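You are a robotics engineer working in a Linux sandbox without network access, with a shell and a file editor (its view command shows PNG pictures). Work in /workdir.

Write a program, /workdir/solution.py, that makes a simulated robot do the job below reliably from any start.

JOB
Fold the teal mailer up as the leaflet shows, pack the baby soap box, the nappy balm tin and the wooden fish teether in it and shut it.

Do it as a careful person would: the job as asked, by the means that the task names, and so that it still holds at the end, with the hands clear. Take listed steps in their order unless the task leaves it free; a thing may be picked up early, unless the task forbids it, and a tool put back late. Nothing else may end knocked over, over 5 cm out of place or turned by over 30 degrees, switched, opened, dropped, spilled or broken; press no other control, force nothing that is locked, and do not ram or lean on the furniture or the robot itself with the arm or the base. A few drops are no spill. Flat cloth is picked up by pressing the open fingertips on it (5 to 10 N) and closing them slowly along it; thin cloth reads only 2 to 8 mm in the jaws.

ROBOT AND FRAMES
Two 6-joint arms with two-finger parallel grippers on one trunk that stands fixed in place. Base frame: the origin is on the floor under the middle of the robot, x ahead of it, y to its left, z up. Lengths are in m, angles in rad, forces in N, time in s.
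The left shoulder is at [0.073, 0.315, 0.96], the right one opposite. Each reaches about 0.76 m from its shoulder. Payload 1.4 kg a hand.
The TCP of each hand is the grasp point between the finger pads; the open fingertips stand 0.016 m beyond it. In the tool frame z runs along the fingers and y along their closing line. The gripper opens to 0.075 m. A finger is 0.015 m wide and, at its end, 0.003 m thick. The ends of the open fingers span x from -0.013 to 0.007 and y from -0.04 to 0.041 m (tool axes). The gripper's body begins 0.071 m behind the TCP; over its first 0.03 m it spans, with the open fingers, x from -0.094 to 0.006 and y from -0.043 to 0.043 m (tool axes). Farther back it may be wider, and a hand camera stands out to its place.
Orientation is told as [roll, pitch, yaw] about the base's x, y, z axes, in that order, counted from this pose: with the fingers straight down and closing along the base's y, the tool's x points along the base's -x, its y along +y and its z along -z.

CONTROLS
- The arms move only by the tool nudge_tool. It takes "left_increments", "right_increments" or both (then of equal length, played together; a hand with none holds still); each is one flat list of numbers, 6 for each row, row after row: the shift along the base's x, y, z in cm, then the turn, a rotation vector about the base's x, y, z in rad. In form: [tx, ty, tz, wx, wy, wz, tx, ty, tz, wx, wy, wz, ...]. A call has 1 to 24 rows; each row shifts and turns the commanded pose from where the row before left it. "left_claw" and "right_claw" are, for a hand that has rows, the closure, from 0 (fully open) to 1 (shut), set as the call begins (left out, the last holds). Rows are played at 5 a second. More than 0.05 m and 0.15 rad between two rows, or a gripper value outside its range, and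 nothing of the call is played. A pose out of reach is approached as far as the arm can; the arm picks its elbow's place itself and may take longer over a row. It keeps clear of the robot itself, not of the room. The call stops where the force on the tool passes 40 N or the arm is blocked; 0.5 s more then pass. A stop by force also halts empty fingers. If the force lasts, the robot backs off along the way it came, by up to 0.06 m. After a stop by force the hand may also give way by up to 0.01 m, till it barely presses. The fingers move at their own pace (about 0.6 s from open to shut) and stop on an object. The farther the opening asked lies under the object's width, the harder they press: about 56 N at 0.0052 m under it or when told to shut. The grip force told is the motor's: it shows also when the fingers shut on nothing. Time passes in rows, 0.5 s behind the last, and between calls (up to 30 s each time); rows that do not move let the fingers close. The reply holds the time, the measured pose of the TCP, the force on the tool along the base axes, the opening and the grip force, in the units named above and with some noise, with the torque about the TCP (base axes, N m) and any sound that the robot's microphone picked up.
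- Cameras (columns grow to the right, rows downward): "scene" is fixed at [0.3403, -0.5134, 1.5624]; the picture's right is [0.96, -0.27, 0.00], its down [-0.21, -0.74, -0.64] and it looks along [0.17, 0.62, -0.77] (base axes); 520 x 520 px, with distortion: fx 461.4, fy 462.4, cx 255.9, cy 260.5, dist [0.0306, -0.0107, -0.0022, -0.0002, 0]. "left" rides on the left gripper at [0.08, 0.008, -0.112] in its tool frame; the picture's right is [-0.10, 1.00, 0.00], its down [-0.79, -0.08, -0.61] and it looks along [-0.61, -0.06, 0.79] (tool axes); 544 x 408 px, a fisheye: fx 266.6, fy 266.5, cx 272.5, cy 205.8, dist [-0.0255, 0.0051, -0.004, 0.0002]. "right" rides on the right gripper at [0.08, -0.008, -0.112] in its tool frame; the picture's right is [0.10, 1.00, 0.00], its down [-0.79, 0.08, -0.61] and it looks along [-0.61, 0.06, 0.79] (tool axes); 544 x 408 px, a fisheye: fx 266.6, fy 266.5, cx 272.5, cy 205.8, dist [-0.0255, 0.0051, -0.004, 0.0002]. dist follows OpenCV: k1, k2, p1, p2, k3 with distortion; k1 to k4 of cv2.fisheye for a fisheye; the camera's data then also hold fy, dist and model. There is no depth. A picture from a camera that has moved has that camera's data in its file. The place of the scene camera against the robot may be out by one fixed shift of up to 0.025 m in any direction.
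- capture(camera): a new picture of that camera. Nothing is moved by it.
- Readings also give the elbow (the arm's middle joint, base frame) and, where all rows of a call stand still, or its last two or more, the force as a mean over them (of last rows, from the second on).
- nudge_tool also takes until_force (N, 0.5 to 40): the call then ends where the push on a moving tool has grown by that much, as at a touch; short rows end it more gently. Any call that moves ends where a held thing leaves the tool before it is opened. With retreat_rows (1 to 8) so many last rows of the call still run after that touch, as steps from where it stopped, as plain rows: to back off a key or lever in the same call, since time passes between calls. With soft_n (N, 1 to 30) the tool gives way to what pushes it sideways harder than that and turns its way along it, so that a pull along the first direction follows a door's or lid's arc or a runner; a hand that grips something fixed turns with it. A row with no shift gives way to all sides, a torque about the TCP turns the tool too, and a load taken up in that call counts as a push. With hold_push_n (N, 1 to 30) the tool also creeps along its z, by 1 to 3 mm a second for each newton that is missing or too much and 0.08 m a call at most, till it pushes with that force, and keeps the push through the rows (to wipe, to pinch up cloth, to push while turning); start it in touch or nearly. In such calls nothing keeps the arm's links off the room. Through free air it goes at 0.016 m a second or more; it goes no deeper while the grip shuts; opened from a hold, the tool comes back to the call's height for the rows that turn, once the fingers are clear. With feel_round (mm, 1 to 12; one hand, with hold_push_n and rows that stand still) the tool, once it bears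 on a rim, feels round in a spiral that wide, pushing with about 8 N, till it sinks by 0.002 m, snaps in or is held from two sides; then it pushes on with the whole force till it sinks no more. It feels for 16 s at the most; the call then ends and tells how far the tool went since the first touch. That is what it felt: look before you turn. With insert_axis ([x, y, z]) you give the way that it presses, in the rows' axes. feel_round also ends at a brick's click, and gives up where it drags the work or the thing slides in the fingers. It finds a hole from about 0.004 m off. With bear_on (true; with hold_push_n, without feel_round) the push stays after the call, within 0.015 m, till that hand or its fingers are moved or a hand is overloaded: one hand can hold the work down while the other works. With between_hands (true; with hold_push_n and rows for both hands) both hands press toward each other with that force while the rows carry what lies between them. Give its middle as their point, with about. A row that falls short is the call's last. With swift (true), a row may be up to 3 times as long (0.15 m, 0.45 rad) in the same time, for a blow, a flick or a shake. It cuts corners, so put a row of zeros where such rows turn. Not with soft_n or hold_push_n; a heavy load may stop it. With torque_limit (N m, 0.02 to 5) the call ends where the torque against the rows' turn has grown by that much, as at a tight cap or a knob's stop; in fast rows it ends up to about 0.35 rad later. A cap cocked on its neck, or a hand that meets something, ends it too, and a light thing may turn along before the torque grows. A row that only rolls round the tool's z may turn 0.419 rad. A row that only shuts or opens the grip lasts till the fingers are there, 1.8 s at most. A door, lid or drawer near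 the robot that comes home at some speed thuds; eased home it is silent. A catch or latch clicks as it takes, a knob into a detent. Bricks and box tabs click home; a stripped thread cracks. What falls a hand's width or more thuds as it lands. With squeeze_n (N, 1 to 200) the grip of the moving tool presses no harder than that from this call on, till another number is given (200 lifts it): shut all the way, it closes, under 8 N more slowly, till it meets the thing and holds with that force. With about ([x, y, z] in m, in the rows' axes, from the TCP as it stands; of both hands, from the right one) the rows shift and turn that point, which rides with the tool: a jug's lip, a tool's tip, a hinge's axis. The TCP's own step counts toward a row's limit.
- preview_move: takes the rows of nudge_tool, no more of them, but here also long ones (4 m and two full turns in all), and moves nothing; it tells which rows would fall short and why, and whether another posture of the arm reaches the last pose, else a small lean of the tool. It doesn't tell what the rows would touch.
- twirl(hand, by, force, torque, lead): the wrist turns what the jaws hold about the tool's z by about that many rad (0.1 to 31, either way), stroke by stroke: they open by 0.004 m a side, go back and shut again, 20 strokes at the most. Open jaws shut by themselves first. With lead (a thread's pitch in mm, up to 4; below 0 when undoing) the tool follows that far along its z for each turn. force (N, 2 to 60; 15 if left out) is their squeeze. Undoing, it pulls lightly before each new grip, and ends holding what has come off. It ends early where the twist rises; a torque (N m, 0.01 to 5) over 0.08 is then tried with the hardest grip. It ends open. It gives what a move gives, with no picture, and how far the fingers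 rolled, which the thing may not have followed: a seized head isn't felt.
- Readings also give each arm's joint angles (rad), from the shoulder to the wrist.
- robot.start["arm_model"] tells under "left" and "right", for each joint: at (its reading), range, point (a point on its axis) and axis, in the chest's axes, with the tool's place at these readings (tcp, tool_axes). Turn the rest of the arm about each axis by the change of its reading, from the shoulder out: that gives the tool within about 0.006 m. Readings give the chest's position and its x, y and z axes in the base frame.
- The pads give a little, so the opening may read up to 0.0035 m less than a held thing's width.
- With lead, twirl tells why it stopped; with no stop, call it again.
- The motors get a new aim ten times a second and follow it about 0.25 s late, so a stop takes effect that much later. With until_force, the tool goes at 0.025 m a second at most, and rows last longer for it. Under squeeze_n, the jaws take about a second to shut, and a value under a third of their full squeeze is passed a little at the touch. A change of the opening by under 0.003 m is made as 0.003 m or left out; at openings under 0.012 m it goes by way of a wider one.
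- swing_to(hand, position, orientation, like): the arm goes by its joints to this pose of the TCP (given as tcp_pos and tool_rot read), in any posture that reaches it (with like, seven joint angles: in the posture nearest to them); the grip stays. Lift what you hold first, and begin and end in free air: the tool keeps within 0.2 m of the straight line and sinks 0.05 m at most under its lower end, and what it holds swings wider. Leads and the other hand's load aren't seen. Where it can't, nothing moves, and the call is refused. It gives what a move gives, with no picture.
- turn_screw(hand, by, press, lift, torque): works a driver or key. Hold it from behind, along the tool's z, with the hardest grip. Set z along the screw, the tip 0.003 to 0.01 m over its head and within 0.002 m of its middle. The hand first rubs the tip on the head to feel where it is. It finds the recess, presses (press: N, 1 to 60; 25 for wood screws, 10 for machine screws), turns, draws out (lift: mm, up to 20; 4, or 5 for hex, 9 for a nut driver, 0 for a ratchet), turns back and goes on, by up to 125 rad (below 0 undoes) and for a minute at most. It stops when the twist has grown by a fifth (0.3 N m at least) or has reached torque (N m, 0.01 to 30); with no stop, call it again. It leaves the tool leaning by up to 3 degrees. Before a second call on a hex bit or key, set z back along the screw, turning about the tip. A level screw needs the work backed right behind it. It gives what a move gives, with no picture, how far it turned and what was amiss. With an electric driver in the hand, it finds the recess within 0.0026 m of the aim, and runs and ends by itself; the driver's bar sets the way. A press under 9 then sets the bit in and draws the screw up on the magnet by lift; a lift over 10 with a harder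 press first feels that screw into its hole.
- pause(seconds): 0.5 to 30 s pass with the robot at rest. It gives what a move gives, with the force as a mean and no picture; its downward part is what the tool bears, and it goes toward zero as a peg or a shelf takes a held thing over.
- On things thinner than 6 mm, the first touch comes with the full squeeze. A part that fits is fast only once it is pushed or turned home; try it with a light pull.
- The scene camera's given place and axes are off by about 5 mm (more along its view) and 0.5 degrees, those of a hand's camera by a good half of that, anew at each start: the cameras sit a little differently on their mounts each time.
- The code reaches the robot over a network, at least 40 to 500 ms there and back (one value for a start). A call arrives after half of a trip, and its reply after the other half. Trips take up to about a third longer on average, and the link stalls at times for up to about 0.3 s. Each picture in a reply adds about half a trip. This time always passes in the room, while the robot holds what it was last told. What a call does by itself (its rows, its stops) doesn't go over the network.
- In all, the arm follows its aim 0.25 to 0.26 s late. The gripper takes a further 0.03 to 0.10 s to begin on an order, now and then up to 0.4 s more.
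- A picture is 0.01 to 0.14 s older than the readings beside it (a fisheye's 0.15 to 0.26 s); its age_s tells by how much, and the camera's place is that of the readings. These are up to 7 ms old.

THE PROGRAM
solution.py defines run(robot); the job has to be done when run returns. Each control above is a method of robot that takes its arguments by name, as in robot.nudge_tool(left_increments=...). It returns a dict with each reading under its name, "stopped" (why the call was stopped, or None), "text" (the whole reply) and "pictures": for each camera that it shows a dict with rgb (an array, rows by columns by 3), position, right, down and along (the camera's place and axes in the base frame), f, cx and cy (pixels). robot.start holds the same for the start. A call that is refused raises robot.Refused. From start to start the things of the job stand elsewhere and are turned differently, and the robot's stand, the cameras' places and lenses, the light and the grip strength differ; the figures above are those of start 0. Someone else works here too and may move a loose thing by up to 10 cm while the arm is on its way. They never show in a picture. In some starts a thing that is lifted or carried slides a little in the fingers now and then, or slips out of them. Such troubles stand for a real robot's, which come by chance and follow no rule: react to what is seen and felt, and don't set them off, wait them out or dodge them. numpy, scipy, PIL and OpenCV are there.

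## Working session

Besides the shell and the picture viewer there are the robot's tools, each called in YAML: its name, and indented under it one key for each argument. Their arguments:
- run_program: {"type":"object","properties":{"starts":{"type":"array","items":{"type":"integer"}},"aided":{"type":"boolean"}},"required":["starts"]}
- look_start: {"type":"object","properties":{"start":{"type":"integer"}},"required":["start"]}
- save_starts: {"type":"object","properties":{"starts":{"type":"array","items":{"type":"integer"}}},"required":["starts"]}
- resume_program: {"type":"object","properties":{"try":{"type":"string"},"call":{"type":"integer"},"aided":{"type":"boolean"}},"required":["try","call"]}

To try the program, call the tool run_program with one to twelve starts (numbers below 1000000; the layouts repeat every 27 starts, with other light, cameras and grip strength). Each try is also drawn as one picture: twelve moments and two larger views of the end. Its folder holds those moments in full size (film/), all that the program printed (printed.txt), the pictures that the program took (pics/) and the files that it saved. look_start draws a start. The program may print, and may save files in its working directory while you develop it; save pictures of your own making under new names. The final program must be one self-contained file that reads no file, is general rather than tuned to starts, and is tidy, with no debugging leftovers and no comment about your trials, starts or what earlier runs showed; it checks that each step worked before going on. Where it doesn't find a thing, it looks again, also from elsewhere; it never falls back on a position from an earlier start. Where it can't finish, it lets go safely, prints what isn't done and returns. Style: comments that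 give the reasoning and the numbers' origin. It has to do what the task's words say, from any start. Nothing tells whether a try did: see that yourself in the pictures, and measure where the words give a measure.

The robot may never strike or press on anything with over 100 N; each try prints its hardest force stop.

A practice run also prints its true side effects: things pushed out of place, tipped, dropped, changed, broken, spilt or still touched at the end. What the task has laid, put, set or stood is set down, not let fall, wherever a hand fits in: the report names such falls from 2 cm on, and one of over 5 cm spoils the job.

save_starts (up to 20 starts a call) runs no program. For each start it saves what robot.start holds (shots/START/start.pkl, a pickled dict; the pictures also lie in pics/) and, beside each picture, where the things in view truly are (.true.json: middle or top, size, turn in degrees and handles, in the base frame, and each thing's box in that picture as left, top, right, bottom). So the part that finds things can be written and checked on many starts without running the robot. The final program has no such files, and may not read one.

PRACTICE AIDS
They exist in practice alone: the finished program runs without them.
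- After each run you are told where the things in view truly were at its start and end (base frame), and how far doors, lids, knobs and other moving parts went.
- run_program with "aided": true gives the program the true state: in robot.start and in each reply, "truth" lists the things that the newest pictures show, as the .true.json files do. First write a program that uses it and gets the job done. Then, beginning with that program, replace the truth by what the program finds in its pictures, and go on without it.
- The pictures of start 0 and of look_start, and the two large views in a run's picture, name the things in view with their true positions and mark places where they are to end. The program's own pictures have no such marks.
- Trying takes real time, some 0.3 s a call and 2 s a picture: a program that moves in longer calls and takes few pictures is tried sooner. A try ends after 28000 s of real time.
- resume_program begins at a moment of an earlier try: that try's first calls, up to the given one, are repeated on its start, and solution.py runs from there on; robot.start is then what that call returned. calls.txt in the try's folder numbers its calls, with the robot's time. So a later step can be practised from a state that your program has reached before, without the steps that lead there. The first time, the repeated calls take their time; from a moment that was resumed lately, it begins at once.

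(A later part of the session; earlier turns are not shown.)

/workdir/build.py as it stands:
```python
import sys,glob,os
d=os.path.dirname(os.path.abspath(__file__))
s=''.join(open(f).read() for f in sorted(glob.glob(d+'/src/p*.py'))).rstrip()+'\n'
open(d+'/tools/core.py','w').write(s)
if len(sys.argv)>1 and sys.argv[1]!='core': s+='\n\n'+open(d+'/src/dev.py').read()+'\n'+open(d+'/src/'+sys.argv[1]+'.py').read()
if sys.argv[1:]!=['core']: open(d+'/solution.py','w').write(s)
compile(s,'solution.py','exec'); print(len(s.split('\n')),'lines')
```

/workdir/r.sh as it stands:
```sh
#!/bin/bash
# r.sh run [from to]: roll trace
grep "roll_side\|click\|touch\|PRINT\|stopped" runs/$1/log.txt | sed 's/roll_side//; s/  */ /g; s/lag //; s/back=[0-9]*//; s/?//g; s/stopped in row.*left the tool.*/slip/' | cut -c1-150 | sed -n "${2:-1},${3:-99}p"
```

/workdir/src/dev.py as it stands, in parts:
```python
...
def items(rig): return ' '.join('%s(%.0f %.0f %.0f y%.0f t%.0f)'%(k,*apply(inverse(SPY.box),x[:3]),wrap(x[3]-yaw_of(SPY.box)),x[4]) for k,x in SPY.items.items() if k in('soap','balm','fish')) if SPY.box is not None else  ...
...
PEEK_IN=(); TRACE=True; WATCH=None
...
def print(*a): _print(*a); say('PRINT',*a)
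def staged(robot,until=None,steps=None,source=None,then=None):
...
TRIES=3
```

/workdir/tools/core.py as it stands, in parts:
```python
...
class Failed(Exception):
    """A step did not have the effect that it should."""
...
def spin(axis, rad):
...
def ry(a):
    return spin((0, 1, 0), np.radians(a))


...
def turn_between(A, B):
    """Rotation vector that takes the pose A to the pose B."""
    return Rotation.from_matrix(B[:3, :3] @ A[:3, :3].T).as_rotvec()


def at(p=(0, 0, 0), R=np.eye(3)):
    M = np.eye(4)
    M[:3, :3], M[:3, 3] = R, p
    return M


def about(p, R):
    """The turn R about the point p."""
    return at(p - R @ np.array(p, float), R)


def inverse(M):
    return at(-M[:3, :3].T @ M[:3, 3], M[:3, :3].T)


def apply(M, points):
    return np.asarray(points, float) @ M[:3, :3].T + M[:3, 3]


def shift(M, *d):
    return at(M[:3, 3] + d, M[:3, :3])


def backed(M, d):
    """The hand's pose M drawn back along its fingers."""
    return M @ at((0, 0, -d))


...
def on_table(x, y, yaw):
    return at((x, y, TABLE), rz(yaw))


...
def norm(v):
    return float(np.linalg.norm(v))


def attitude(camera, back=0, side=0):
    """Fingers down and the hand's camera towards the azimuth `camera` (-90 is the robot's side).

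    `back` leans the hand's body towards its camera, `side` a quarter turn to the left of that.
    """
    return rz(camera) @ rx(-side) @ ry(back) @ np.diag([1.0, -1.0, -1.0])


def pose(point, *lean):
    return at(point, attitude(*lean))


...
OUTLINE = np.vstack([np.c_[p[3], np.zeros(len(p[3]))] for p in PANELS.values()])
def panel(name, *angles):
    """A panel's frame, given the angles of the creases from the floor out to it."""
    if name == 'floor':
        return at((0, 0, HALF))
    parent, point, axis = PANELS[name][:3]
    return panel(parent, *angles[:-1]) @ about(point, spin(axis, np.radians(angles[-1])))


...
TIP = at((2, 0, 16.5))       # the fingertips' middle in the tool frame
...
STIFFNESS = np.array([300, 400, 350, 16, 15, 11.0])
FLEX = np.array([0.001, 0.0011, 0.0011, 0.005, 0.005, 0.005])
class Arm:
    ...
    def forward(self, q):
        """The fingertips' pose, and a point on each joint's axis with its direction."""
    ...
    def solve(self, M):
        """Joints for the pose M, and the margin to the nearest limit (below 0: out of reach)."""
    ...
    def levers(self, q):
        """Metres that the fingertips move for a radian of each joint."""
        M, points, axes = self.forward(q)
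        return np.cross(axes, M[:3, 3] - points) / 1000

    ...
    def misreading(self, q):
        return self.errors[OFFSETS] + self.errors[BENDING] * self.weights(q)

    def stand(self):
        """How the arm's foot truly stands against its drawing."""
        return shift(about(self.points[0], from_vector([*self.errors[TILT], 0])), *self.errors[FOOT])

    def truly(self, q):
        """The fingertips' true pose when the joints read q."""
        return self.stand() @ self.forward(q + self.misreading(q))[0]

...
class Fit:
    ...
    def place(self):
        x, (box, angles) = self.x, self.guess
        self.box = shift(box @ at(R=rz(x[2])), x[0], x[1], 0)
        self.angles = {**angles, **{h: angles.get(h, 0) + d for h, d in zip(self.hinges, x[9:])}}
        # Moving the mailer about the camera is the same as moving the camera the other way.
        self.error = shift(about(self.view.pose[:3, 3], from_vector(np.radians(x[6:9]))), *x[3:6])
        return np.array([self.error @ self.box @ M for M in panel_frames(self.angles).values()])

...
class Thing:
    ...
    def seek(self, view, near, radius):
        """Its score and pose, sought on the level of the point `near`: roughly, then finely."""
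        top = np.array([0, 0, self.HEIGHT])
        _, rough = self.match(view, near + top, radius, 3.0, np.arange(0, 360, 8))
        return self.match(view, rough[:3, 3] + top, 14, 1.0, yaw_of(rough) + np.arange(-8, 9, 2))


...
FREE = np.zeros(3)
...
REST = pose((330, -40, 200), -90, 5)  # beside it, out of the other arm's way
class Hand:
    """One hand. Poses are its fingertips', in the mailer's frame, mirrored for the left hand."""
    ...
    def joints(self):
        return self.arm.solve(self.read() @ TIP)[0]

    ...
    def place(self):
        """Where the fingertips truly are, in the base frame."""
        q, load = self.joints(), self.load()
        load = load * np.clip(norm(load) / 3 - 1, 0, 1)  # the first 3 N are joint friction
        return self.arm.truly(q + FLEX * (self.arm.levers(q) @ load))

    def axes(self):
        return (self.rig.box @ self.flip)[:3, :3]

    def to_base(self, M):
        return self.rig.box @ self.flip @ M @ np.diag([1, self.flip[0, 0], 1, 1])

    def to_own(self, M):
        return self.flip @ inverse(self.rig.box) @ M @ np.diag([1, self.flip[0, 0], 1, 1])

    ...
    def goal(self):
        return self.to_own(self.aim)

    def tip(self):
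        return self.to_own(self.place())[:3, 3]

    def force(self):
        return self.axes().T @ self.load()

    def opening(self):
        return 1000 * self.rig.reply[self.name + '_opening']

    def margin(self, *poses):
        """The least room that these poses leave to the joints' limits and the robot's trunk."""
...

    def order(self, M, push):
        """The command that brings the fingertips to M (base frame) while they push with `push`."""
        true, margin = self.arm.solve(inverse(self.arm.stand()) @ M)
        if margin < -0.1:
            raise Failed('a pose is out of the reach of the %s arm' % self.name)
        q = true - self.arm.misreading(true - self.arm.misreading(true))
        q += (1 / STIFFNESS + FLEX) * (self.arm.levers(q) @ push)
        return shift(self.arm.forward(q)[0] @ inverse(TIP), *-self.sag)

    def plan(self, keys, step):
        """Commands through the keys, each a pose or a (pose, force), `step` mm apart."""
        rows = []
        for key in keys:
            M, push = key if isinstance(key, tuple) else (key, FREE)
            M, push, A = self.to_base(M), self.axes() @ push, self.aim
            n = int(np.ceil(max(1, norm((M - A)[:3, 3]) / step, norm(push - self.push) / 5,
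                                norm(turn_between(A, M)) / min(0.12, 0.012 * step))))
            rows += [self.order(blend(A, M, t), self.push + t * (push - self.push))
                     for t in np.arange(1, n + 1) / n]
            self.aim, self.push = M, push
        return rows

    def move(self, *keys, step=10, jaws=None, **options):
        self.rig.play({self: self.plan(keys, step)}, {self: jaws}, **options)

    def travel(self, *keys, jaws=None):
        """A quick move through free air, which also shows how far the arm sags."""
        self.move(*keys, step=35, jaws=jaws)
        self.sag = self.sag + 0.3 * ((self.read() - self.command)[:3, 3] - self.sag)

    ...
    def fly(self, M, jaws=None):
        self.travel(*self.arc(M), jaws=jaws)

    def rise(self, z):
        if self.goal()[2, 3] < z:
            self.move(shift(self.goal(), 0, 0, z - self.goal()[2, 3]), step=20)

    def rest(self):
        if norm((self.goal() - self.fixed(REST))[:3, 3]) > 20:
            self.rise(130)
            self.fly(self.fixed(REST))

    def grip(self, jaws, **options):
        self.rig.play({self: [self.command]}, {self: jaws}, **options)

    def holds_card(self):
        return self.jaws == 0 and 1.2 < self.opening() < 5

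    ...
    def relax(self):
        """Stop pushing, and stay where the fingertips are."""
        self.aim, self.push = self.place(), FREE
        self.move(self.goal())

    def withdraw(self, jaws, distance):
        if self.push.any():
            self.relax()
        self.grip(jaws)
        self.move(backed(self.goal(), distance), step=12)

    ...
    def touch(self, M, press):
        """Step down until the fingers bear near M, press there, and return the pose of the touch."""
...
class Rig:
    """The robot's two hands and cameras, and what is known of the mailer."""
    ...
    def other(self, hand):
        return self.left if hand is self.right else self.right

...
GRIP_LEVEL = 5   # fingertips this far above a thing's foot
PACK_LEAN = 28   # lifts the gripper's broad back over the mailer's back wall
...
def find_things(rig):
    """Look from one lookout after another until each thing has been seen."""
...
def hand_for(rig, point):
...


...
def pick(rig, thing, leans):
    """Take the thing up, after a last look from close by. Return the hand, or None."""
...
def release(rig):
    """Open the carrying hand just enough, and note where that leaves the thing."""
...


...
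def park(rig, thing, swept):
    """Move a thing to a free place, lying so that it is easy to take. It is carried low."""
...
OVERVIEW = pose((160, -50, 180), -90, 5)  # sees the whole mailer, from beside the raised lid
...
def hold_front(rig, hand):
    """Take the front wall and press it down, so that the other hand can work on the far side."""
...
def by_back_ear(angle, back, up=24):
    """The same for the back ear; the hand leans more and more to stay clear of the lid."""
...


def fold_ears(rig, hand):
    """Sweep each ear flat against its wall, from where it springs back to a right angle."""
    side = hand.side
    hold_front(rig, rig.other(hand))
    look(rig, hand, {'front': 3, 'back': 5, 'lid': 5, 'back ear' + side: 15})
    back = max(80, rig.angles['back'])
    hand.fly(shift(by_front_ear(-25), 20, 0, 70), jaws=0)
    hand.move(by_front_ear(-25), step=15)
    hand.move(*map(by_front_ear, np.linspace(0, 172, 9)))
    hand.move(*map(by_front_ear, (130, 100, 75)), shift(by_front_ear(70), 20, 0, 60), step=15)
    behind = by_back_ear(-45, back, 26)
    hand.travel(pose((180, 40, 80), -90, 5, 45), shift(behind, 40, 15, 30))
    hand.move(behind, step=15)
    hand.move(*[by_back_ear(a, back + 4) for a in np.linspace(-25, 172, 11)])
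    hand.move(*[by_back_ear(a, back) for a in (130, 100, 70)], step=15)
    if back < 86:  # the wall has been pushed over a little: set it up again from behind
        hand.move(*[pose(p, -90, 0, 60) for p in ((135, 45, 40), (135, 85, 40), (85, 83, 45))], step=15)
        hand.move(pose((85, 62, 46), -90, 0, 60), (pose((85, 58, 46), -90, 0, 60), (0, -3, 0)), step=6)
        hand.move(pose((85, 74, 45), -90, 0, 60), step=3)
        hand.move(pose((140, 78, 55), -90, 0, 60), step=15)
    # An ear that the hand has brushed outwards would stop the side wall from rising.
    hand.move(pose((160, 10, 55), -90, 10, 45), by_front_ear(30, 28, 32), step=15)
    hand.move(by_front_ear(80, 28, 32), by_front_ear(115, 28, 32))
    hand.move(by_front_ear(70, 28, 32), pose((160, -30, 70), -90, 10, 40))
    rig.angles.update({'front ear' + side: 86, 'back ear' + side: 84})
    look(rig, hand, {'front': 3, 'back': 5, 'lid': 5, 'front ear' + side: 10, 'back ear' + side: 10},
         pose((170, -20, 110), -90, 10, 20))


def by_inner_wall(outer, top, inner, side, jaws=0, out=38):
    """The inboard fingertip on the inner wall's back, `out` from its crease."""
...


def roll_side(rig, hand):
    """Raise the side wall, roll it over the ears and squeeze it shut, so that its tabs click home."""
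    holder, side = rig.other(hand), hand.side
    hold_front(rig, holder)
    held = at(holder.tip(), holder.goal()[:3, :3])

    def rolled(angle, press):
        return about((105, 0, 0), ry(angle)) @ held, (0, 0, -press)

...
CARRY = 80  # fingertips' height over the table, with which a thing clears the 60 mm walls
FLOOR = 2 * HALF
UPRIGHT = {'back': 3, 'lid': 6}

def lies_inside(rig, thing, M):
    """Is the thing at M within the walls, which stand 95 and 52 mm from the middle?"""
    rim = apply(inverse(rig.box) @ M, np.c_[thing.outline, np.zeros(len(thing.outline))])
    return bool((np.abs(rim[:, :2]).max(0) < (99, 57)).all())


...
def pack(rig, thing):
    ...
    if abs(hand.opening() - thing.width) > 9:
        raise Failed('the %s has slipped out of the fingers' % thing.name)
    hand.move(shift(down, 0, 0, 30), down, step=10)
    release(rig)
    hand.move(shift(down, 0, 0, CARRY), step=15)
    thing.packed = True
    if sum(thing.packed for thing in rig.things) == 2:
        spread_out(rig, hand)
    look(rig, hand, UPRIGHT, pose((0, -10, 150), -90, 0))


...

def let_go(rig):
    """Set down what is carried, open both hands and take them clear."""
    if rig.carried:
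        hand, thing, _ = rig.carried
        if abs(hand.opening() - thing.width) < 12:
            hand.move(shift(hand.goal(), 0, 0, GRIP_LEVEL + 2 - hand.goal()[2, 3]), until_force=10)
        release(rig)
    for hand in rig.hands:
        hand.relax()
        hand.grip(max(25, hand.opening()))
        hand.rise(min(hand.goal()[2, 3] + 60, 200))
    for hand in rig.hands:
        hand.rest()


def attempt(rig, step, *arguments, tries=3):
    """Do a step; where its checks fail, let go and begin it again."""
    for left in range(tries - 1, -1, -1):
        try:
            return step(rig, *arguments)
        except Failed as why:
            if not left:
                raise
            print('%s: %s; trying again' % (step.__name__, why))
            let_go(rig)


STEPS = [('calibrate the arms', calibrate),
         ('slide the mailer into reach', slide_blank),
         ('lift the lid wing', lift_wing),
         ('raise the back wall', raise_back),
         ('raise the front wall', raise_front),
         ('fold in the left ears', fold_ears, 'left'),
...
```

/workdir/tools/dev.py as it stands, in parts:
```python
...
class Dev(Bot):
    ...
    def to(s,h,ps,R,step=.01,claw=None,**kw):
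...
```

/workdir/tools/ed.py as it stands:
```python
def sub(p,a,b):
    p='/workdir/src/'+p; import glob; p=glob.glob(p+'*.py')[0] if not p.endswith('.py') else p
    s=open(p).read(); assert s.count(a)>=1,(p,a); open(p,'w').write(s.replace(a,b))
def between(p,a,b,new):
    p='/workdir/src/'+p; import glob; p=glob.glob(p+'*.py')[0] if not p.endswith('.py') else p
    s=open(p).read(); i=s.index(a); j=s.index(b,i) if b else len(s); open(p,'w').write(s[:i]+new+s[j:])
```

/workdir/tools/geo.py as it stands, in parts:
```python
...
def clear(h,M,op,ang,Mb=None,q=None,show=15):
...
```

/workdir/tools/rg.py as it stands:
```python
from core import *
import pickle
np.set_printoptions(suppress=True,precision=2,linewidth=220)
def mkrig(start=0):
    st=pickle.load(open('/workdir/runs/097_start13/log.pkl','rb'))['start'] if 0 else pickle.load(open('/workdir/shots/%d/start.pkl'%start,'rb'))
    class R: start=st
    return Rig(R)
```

```bash
cd /workdir/tools; cat > mg.py <<'E'
# margins of all poses, offline
import core,traceback,sys
from rg import *
rec={}
_order=Hand.order
def order(s,M,push):
    f=[f for f in traceback.extract_stack() if f.name not in('order','plan','move','travel','fly','follow','rise','touch','press_on','withdraw','look','rest','<listcomp>','grip','relax','hold_side')][-1]
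    q,m=s.arm.solve(inverse(s.arm.stand())@M); m2=s.margin(s.to_own(M)); k=(f.name,f.lineno,s.name[0])
    if m2<rec.get(k,(9,))[0]: rec[k]=(m2,m,int(np.argmin(np.minimum(q-s.arm.limits[:,0],s.arm.limits[:,1]-q))),s.to_own(M)[:3,3].round())
    return M
Hand.order=order
Hand.place=lambda s: s.aim if hasattr(s,'aim') else s.arm.truly(s.joints())
Hand.load=lambda s: np.zeros(3)
Hand.touch=lambda s,M,p: (s.move(shift(M,0,0,5),M),M)[1]
Hand.opening=lambda s: 2.5 if s.jaws==0 else s.jaws
def play(s,paths,jaws,**o):
    s.heard='click'
    for h,j in jaws.items():
        if j is not None: h.jaws=j
Rig.play=play
class F:
    score=0; error=np.eye(4)
    def __init__(s,v=None,box=None,*a): s.box=box
    def good(s,x): return True
    def support(s,n): return 30,30
def look(rig,hand,spreads,M=OVERVIEW,slide=8):
    if M is not None: hand.fly(M)
    return F()
core.look=look; core.Fit=F; Rig.view=lambda s,h: None
steps=STEPS[2:] if len(sys.argv)<3 else [s for s in STEPS if s[1].__name__ in sys.argv[2:]]
for x,y,yaw in ((418,0,-90),(405,15,-87),(405,-15,-93),(432,15,-93),(432,-15,-87)):
    rig=mkrig(); rig.angles={'front':89,'back':89,'lid':-28,'tuck':0,'wing right':12}
    for h in rig.hands: h.rest()
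    for _,f,*a in steps:
        if f.__name__=='pack': continue
        rig.box=on_table(x-(25 if f.__name__ in('lift_wing','raise_back','raise_front') else 0),y,yaw)
        try: f(rig,*[getattr(rig,n) for n in a])
        except Failed as e: print(f.__name__,e)
for k,v in rec.items():
    if v[0]<float(sys.argv[1]): print(k,'%.2f %.2f j%d'%v[:3],v[3])
E
python3 mg.py 0.06; python3 - <<'E'
from rg import *
r=mkrig()
for x in (405,418,432):
    r.box=on_table(x,0,-90)
    print(x,[(p,b,round(r.right.margin(pose(p,-90,b)),2)) for p in((0,-10,150),(0,-10,110),(40,-10,110),(30,0,130)) for b in(0,10,20)])
E
```

```text
('<lambda>', 14, 'l') 0.01 0.66 j2 [ 20. -38.  26.]
('raise_back', 1276, 'l') 0.02 0.66 j2 [ 20. -38.  34.]
('raise_back', 1284, 'r') 0.04 0.04 j5 [113.  -7.  64.]
('raise_front', 1315, 'l') 0.01 0.66 j2 [ 20. -38.  10.]
('raise_front', 1329, 'r') 0.01 0.19 j2 [  45. -114.  117.]
('raise_front', 1330, 'r') -0.09 0.19 j2 [ 45. -89. 102.]
('fold_ears', 1380, 'l') 0.05 0.34 j2 [151. -73.  93.]
('fold_ears', 1381, 'l') 0.06 0.32 j2 [147. -73.  79.]
('fold_ears', 1385, 'l') -0.02 -0.02 j3 [161. 100.  52.]
('fold_ears', 1386, 'l') 0.02 0.02 j3 [151.  96.  45.]
('fold_ears', 1380, 'r') 0.05 0.34 j2 [151. -73.  93.]
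('fold_ears', 1381, 'r') 0.06 0.32 j2 [147. -73.  79.]
('fold_ears', 1385, 'r') 0.00 0.00 j3 [161.  96.  57.]
('fold_ears', 1386, 'r') 0.05 0.05 j3 [151.  93.  49.]
('pinch_tuck', 1553, 'l') -0.01 -0.01 j3 [ 57. 114. 218.]
('pinch_tuck', 1554, 'l') 0.01 0.01 j3 [ 51. 116. 207.]
405 [((0, -10, 150), 0, np.float64(0.07)), ((0, -10, 150), 10, np.float64(0.35)), ((0, -10, 150), 20, np.float64(0.59)), ((0, -10, 110), 0, np.float64(0.23)), ((0, -10, 110), 10, np.float64(0.48)), ((0, -10, 110), 20, np.float64(0.7)), ((40, -10, 110), 0, np.float64(0.34)), ((40, -10, 110), 10, np.float64(0.58)), ((40, -10, 110), 20, np.float64(0.7)), ((30, 0, 130), 0, np.float64(0.21)), ((30, 0, 130), 10, np.float64(0.47)), ((30, 0, 130), 20, np.float64(0.71))]
418 [((0, -10, 150), 0, np.float64(-0.02)), ((0, -10, 150), 10, np.float64(0.29)), ((0, -10, 150), 20, np.float64(0.55)), ((0, -10, 110), 0, np.float64(0.15)), ((0, -10, 110), 10, np.float64(0.41)), ((0, -10, 110), 20, np.float64(0.67)), ((40, -10, 110), 0, np.float64(0.3)), ((40, -10, 110), 10, np.float64(0.56)), ((40, -10, 110), 20, np.float64(0.79)), ((30, 0, 130), 0, np.float64(0.16)), ((30, 0, 130), 10, np.float64(0.43)), ((30, 0, 130), 20, np.float64(0.69))]
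432 [((0, -10, 150), 0, np.float64(-0.16)), ((0, -10, 150), 10, np.float64(0.21)), ((0, -10, 150), 20, np.float64(0.47)), ((0, -10, 110), 0, np.float64(0.06)), ((0, -10, 110), 10, np.float64(0.33)), ((0, -10, 110), 20, np.float64(0.59)), ((40, -10, 110), 0, np.float64(0.24)), ((40, -10, 110), 10, np.float64(0.51)), ((40, -10, 110), 20, np.float64(0.77)), ((30, 0, 130), 0, np.float64(0.07)), ((30, 0, 130), 10, np.float64(0.35)), ((30, 0, 130), 20, np.float64(0.63))]
```

```bash
cd /workdir; python3 - <<'E'
import sys; sys.path.insert(0,'tools')
from ed import *
between('p4','    def order(','    def plan(','''    def order(self, M, push):
        """The command that brings the fingertips to M (base frame) while they push with `push`.

        At the end of its reach, the hand leans towards the shoulder as far as it has to.
        """
        x, y, _ = M[:3, 3] - self.arm.points[0]
        across = np.array([y, -x, 0]) / np.hypot(x, y)
        for lean in np.radians(range(0, 15)):
            leant = about(M[:3, 3], spin(across, lean)) @ M
            true = self.arm.solve(inverse(self.arm.stand()) @ leant)[0]
            q = true - self.arm.misreading(true - self.arm.misreading(true))
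            q += (1 / STIFFNESS + FLEX) * (self.arm.levers(q) @ push)
            q[-1] = np.clip(q[-1], *self.arm.limits[-1] + (0.03, -0.03))
            command = shift(self.arm.forward(q)[0], *-self.sag)
            miss = norm((self.arm.stand() @ self.arm.forward(true)[0] - M)[:3, 3])
            if self.arm.solve(command)[1] > 0.01 and miss < 10:
                return command @ inverse(TIP)
        raise Failed('a pose is out of the reach of the %s arm' % self.name)

''')
between('p6','def roll_side(',None,'''def raise_side(rig, hand):
    """Lift the side wall, stand it against the ears and bend its upper half in over them."""
    holder, side = rig.other(hand), hand.side
    held = at(holder.tip(), holder.goal()[:3, :3])

    def rolled(angle, press):
        return about((105, 0, 0), ry(angle)) @ held, (0, 0, -press)

    # Rolling the mailer by 8 degrees, which leaves no fold, lifts this side's end off the table.
    hand.fly(pose((250, -10, 70), -90, 10, 45), jaws=0)
    hand.move(pose((242, -10, 7), -90, 10, 45))
    holder.move(rolled(4, 10), rolled(8, 10))
    hand.move(pose((208, -10, 7), -90, 10, 45), pose((208, -10, 17), -90, 10, 45))
    holder.move(rolled(4, 10), rolled(0, 18))
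    rig.box = shift(rig.box, *holder.axes() @ ((holder.tip() - held[:3, 3]) * (1, 1, 0)))
    hand.move(by_inner_wall(25, 0, 0, 45), by_inner_wall(40, 0, 0, 40))
    # The inboard finger folds, and the outboard one keeps the outer wall from bulging.
    hand.move(by_inner_wall(55, 0, 0, 30, 44), jaws=44, step=7)
    hand.move(by_inner_wall(75, 0, 0, 25, 44), by_inner_wall(92, 0, 0, 20, 44))
    rig.angles.update({'outer' + side: 87, 'top' + side: 7, 'inner' + side: 6,
                       'front ear' + side: 89, 'back ear' + side: 89})
    look(rig, hand, {'front': 3, 'back': 3, 'lid': 3, 'outer' + side: 5}, None, slide=5)
    if rig.angles['outer' + side] < 75:
        raise Failed('the%s side wall has not come up' % side)
    hand.move(by_inner_wall(92, 0, 0, 20, 22, 32), jaws=22, step=3)
    hand.move(*[by_inner_wall(*key, 22, 30) for key in
                ((90, 25, 10, 15), (90, 45, 22, 8), (90, 58, 33, 0))], step=6)
    rig.angles.update({'top' + side: 50, 'inner' + side: 55})
    # As they open, the inboard finger pulls the wall upright and the outboard one gets past it.
    hand.move(over_side(84, 66), jaws=68, step=2)
    hand.move(over_side(86, 45), step=6)


def over_side(u, z):
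    return pose((u, -10, z), -90, 18)


def gather_side(hand):
    """Get the fingers round a side wall that has been rolled before and has sprung open."""
    def by_outer_wall(outer, side, jaws):
        R = attitude(-90, 15, side)
        point = apply(panel('outer right', outer), (141, -10, -2))
        return at(point - R[:, 1] * np.sign(R[0, 1]) * jaws / 2, R)

    hand.fly(backed(by_outer_wall(35, 50, 75), 70), jaws=75)
    hand.move(*[by_outer_wall(*key, 75) for key in ((35, 50), (55, 48), (72, 40), (88, 25))])
    hand.move(by_outer_wall(88, 12, 58), jaws=58, step=5)


def roll_side(rig, hand):
    """Roll the side wall over the ears and squeeze it shut, so that its tabs click home."""
    side = hand.side
    hold_front(rig, rig.other(hand))
    if rig.angles.get('inner' + side, 0) < 20:
        rig.heard = ''
        raise_side(rig, hand)
    else:
        gather_side(hand)
    for u, z, jaws in ((86, 42, 44), (92, 38, 28), (92, 17, 28), (97, 17, 15)):
        hand.move(over_side(u, z), jaws=jaws, step=4)
    # The tabs now ride on the floor, and would jam under a grip above 25 mm. Fingers that slide
    # down under a light grip drag them into the slots, which they would otherwise skip.
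    hand.move((over_side(97.5, 14), (0, 0, -5)), step=2)
    hand.grip(0, squeeze_n=7)
    for press, squeeze in ((12, 7), (18, 13), (24, 13)):
        M = at(hand.tip(), hand.goal()[:3, :3])
        if 'click' not in rig.heard and M[2, 3] > 7:
            hand.move((M, (0, 0, -press)), jaws=0, squeeze_n=squeeze)
    hand.relax()
    u, v, _ = hand.tip()
    hand.grip(26, squeeze_n=200)
    hand.move(pose((u, v, 80), -90, 20), step=20)
    # Turned across the top strip, the fingertips are sure to bear on its inner edge.
    hand.move(pose((u - 3, -5, 75), -55, -2), jaws=0)
    M = hand.touch(pose((u - 3, -5, 63), -55, -2), 22)
    if 'click' not in rig.heard:
        hand.move((M, (0, 0, -30)))
    hand.move(shift(M, 0, 0, 30))
    locked = 'click' in rig.heard
    rig.angles.update({'outer' + side: 90, 'top' + side: 90, 'inner' + side: 90, 'back': 89} if locked
                      else {'outer' + side: 52, 'top' + side: 50, 'inner' + side: 55})
    look(rig, hand, {'back': 5, 'lid': 5, 'outer' + side: 5, 'top' + side: 10, 'inner' + side: 10})
    if not locked:
        rig.angles['inner' + side] = 55
        raise Failed('the%s side wall has not locked' % side)
    rig.angles.update({name + side: 90 for name in ('front ear', 'back ear', 'outer', 'top', 'inner')})


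''')
sub('p6','''    hand.move(*[by_back_ear(a, back + 4) for a in np.linspace(-25, 172, 11)])
''','''    hand.move(*[by_back_ear(a, min(88, back + 4)) for a in np.linspace(-25, 172, 11)],
              (by_back_ear(172, min(88, back + 4)), (0, 2 * (back > 86), 0)))
''')
sub('p7',"pose((0, -10, 150), -90, 0))","pose((30, 0, 130), -90, 8))")
E
cat > src/x_all.py <<'E'
ORACLE=False; PEEK_IN=('shut',); TRIES=3; WATCH=[n+s for n in ('outer','top','inner') for s in(' left',' right')]+['back']
def run(robot): staged(robot)
E
python3 build.py x_r
```

```text
1916 lines
```

resume_program:
  try: "105_start9"
  call: 234
  aided: true

```text
start 9: the program ran to its end; ended at 465 s after 67 calls; force stops 0; side effects: gift mailer front is still touched; picture: runs/107_start9/film.png
truly, at the start (base frame, m): teal mailer middle [0.333, 0.003, 0.741], turned -91.0 degrees; baby soap box middle [0.469, 0.451, 0.749], turned 64.0 degrees; teal mailer inside top [0.337, 0.003, 0.743], turned -91.0 degrees; nappy balm tin middle [0.491, 0.267, 0.749], turned -99.0 degrees; wooden fish teether middle [0.286, -0.413, 0.749], turned 152.0 degrees; teal mailer right outer wall middle [0.33, -0.13, 0.741], turned to -0.0 degrees (shut 90.0, open 0.0); teal mailer right wall top middle [0.329, -0.162, 0.741], turned to 0.0 degrees (shut 90.0, open 0.0); teal mailer right front ear middle [0.249, -0.119, 0.741], turned to -0.0 degrees (shut 90.0, open 0.0); teal mailer right back ear middle [0.412, -0.123, 0.741], turned to 0.0 degrees (shut 90.0, open 0.0); teal mailer right inner wall middle [0.329, -0.194, 0.741], turned to 0.0 degrees (shut 90.0, open 0.0); teal mailer front wall middle [0.25, 0.005, 0.741], turned to 0.0 degrees (shut 90.0, open 0.0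); teal mailer back wall middle [0.416, 0.001, 0.741], turned to -0.0 degrees (shut 90.0, open 0.0); teal mailer left wall top middle [0.337, 0.167, 0.741], turned to 0.0 degrees (shut 90.0, open 0.0); teal mailer left outer wall middle [0.336, 0.135, 0.741], turned to -0.0 degrees (shut 90.0, open 0.0); teal mailer left front ear middle [0.254, 0.128, 0.741], turned to -0.0 degrees (shut 90.0, open 0.0); teal mailer left inner wall middle [0.338, 0.199, 0.741], turned to 0.0 degrees (shut 90.0, open 0.0)
truly, at the end (base frame, m): teal mailer middle [0.422, -0.012, 0.741], turned -90.0 degrees; baby soap box middle [0.469, 0.451, 0.749], turned 64.0 degrees; teal mailer inside top [0.426, -0.012, 0.743], turned -90.0 degrees; nappy balm tin middle [0.572, 0.309, 0.749], turned -99.0 degrees; wooden fish teether middle [0.471, -0.368, 0.749], turned 179.0 degrees; teal mailer front wall middle [0.368, -0.012, 0.77], turned to 90.8 degrees (shut 90.0, open 0.0); teal mailer right front ear middle [0.368, -0.135, 0.769], turned to 0.0 degrees (shut 90.0, open 0.0); teal mailer right outer wall middle [0.421, -0.145, 0.742], turned to 0.9 degrees (shut 90.0, open 0.0); teal mailer back wall middle [0.477, -0.012, 0.771], turned to 87.9 degrees (shut 90.0, open 0.0); teal mailer right wall top middle [0.421, -0.177, 0.742], turned to 0.4 degrees (shut 90.0, open 0.0); teal mailer right back ear middle [0.484, -0.135, 0.769], turned to -18.8 degrees (shut 90.0, open 0.0); teal mailer left wall top middle [0.422, 0.088, 0.799], turned to 90.5 degrees (shut 90.0, open 0.0); teal mailer lid middle [0.504, -0.012, 0.845], turned to -26.9 degrees (shut 90.0, open 0.0); teal mailer left inner wall middle [0.422, 0.084, 0.771], turned to 88.8 degrees (shut 90.0, open 0.0); teal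 mailer right lid wing middle [0.5, -0.125, 0.848], turned to 11.8 degrees (shut 90.0, open 0.0); teal mailer right inner wall middle [0.421, -0.209, 0.743], turned to -0.0 degrees (shut 90.0, open 0.0)
truly, parts that move: teal mailer right outer wall turns from 90 (shut) to 0 (open) degrees: -0 at the start, -0 to 2.8 on the way, 0.9 at the end; teal mailer right wall top turns from 90 (shut) to 0 (open) degrees: 0 at the start, 0 to 0.4 on the way, 0.4 at the end; teal mailer right front ear turns from 90 (shut) to 0 (open) degrees: -0 at the start, -0 to -0 on the way, 0 at the end; teal mailer right back ear turns from 90 (shut) to 0 (open) degrees: 0 at the start, -18.8 to 0 on the way, -18.8 at the end; teal mailer right inner wall turns from 90 (shut) to 0 (open) degrees: 0 at the start, 0 to 0 on the way, -0 at the end; teal mailer front wall turns from 90 (shut) to 0 (open) degrees: 0 at the start, 0 to 90.9 on the way, 90.8 at the end; teal mailer back wall turns from 90 (shut) to 0 (open) degrees: -0 at the start, -0 to 87.9 on the way, 87.9 at the end; teal mailer left wall top turns from 90 (shut) to 0 (open) degrees: 0 at the start, 0 to 91.6 on the way, 90.5 at the end
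ok 301
```

```bash
cd /workdir; sed -i 's/grep "roll_side/grep "_side:\\|_side /; s/s\/roll_side\/\/;/s\/[a-z]*_side\/\/; s\/ [bf]e[lr]=[-0-9]*\/\/g;/' r.sh; ./r.sh 107_start9 11
```

```text
 #257 :1446 l [82 -8 68] [-3 -2 -2] F [0 3 3] op 22.4  tl=58 ol=90 il=31 box(-3 -1 0.3)
 #259 :1450 l [ 87 -10 67] [-3 0 -1] F [-2 3 2] op 67.5  tl=61 ol=90 il=30 box(-3 -1 0.3)
 #261 :1451 l [ 87 -10 47] [-1 0 -2] F [ 1 -2 2] op 67.5  tl=72 ol=90 il=39 box(-3 -1 0.3)
 #263 :1480 l [86 -9 45] [ 0 -1 -3] F [ 0 -1 3] op 43.7  tl=78 ol=90 il=41 box(-3 -1 0.3)
 #265 :1480 l [94 -8 40] [-2 -2 -2] F [-1 1 3] op 28.0  tl=82 ol=90 il=58 box(-3 -1 0.3)
 #267 :1480 l [93 -7 23] [-1 -3 -6] F [1 0 5] op 28.0  tl=85 ol=90 il=70 box(-3 -1 0.3)
 #269 :1480 l [97 -5 25] [ 0 -5 -8] F [ 1 2 10] op 17.1  tl=76 ol=90 il=92 box(-3 -1 0.3)
 #271 :1483 l [98 -7 24] [ 0 -3 -10] F [ 3 -3 19] op 16.8  tl=76 ol=90 il=93 box(-3 -1 0.3)
 #273 :1484 l [99 -7 19] [-2 -3 -5] F [ 2 -2 13] op 14.3  tl=71 ol=90 il=102 box(-3 -1 0.3)
 #275 :1488 l [101 -6 20] [-1 -1 0] F [ 0 1 10] op 14.0  tl=70 ol=90 il=103 box(-3 -1 0.3)
 #277 :1488 l [103 -8 16] [-3 2 3] F [ 0 1 10] op 9.1  tl=72 ol=90 il=108 box(-3 -1 0.3)
 ! 278 heard: click, click
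 #279 :1488 l [103 -7 12] [0 0 4] F [-2 3 14] op 9.5  tl=81 ol=90 il=100 box(-3 -1 0.3)
 #283 :1491 l [104 -8 11] [-1 1 1] F [-1 1 -2] op 26.2  tl=80 ol=90 il=99 box(-3 -1 0.1)
 #285 :1492 l [106 -8 80] [-2 -2 0] F [-1 4 0] op 26.2  tl=80 ol=90 il=99 box(-3 -1 0.1)
 #287 :1494 l [103 -5 77] [-2 0 -2] F [ 3 -4 1] op 0.0  tl=80 ol=90 il=99 box(-3 -1 0.1)
#294 touch left [102.1 -2.1 64.6] F [-2. 3. 19.]
 #296 :1498 l [102 -2 95] [0 0 0] F [-1 3 -1] op 0.0  tl=90 ol=90 il=89 box(-3 -1 0.3)
#299 look left 159/184 err (1 3 -0.3) moved (-2 2 0.0) back 87/88 lid -27/-27 ol 90/90 tl 90/90 il 90/89 | off: 
PRINT ok 301
```

```bash
cd /workdir; python3 - <<'E'
import sys; sys.path.insert(0,'tools')
from ed import *
sub('p6','''    for u, z, jaws in ((86, 42, 44), (92, 38, 28), (92, 17, 28), (97, 17, 15)):
        hand.move(over_side(u, z), jaws=jaws, step=4)
''','''    for u, z, jaws, push in ((85, 34, 48, 1), (89, 22, 34, 2), (92, 17, 26, 2), (97, 17, 15, 0)):
        hand.move((over_side(u, z), (0, 0, -push)), jaws=jaws, step=4)
''')
sub('p4','''    def rest(self):''','''    def lower(self, z):
        """Go straight down to the height z in short steps; stay where something bears the hand."""
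        while self.goal()[2, 3] > z + 0.1:
            self.move(shift(self.goal(), 0, 0, -min(11, self.goal()[2, 3] - z)))
            if self.force()[2] > 8:
                return self.relax()

    def rest(self):''')
between('p7','def lies_inside',None,'''def lies_inside(rig, thing):
    """Is the thing's middle within the walls, which stand 95 and 52 mm from the floor's?"""
    if thing.pose is None:
        return False
    return bool((np.abs((inverse(rig.box) @ thing.pose)[:2, 3]) < (80, 38)).all())


def free_end(rig, hand):
    """+1 for the hand's own end of the mailer, or -1 where a thing lies there already."""
    taken = [hand.to_own(thing.pose)[0, 3] for thing in rig.things if thing.packed]
    return -1 if taken and taken[0] > 0 else 1


def spread_out(hand):
    """Open the fingers between the first two things, which makes room for the tin and them."""
    M = pose((0, 3, CARRY), -90, PACK_LEAN)
    hand.move(M, step=20, jaws=8)
    hand.lower(FLOOR + 6)
    for jaws in (24, 40, 54, 64):
        hand.grip(jaws)
    hand.move(M, step=15, jaws=56)


def check_hold(rig):
    hand, thing, _ = rig.carried
    if abs(hand.opening() - thing.width) > 12:
        raise Failed('the %s has slipped out of the fingers' % thing.name)


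def put_in(rig, hand, thing):
    """Carry the thing low to the mailer's side, lift it over the wall and set it down inside."""
    hand.rise(35)
    hand.fly(pose((190, -20, 35), -90, PACK_LEAN))
    check_hold(rig)
    held = hand.place() @ rig.carried[2]
    score, seen = thing.seek(rig.view(hand), held[:3, 3], 24)
    if score > 0.6:  # it may have slid along the pads
        slid = np.clip((inverse(hand.place()) @ seen - rig.carried[2])[:3, 3] @ (1, 0, 0), -20, 20)
        rig.carried = hand, thing, shift(rig.carried[2], slid, 0, 0)
    middle = hand.to_own(hand.aim @ rig.carried[2])[:3, 3] - hand.goal()[:3, 3]
    down = pose((thing.slot * free_end(rig, hand), 2, FLOOR) - middle, -90, PACK_LEAN)
    hand.travel(shift(hand.goal(), -10, 0, CARRY - 35), shift(down, 0, 0, CARRY - down[2, 3]))
    check_hold(rig)
    hand.lower(down[2, 3])
    check_hold(rig)
    if hand.goal()[2, 3] > down[2, 3] + thing.HEIGHT + 8:
        raise Failed('the %s has met a wall' % thing.name)
    release(rig)
    hand.move(shift(hand.goal(), 0, 0, CARRY), step=15)


def pack(rig, thing):
    """Pick the thing up and put it in, unless it lies there, and see that it does."""
    for hand in rig.hands:
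        if hand.holds_card():
            hand.withdraw(24, 50)
    find_things(rig)
    hand = hand_for(rig, thing.pose[:3, 3])
    rig.other(hand).rest()
    hand.rise(130)
    look(rig, hand, UPRIGHT)
    if not lies_inside(rig, thing):
        hand = pick(rig, thing, [PACK_LEAN])
        if hand is None:
            park(rig, thing, apply(rig.box, OUTLINE))
            hand = pick(rig, thing, [PACK_LEAN])
        if hand is None:
            raise Failed('the %s lies where it can not be taken' % thing.name)
        put_in(rig, hand, thing)
    view = look(rig, hand, UPRIGHT, pose((30, 0, 130), -90, 8)).view
    score, seen = thing.seek(view, thing.pose[:3, 3] + (0, 0, FLOOR), 30)
    thing.pose = seen if score > 0.6 else None
    if not lies_inside(rig, thing):
        raise Failed('the %s is not to be seen in the mailer' % thing.name)
    thing.packed = True
    if sum(other.packed for other in rig.things) == 2:
        spread_out(hand)


''')
between('p9','def let_go','def attempt','''def let_go(rig):
    """Set down what is carried, open both hands and take them clear."""
    if rig.carried:
        hand, thing, _ = rig.carried
        if abs(hand.opening() - thing.width) < 12:
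            if np.abs(hand.goal()[:2, 3]).max() < 170:  # over the mailer
                hand.rise(CARRY)
                hand.fly(pose((210, -20, CARRY), -90, PACK_LEAN))
            hand.lower(GRIP_LEVEL)
            release(rig)
        else:
            rig.carried = thing.pose = None
    for hand in rig.hands:
        hand.relax()
        hand.grip(max(25, hand.opening()), squeeze_n=200)
        hand.rise(min(hand.goal()[2, 3] + 60, 200))
    for hand in rig.hands:
        hand.rest()


''')
E
cd tools; python3 ../build.py core; python3 - <<'E'
from rg import *
r=mkrig(); h=r.right
for x in (418,432,445):
    r.box=on_table(x,0,-90); M=h.to_base(pose((0,-10,150),-90,0))
    try: C=h.order(M,FREE); print(x,h.arm.solve(C@TIP)[1],np.degrees(turn_between(M,h.arm.truly(h.arm.solve(C@TIP)[0]))),(h.arm.truly(h.arm.solve(C@TIP)[0])-M)[:3,3])
    except Failed as e: print(e)
import time; t=time.time(); [h.order(h.to_base(REST),FREE) for _ in range(100)]; print(time.time()-t)
E
cd ..; python3 build.py x_all
```

```text
1806 lines
418 0.04072032416291793 [ 0.65 -0.75  0.  ] [0.01 0.11 0.11]
432 0.0486380726807516 [ 1.92 -2.31  0.  ] [0.01 0.12 0.11]
445 0.04189022570374937 [ 3.13 -3.9   0.  ] [0.01 0.12 0.12]
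0.09832167625427246
1952 lines
```

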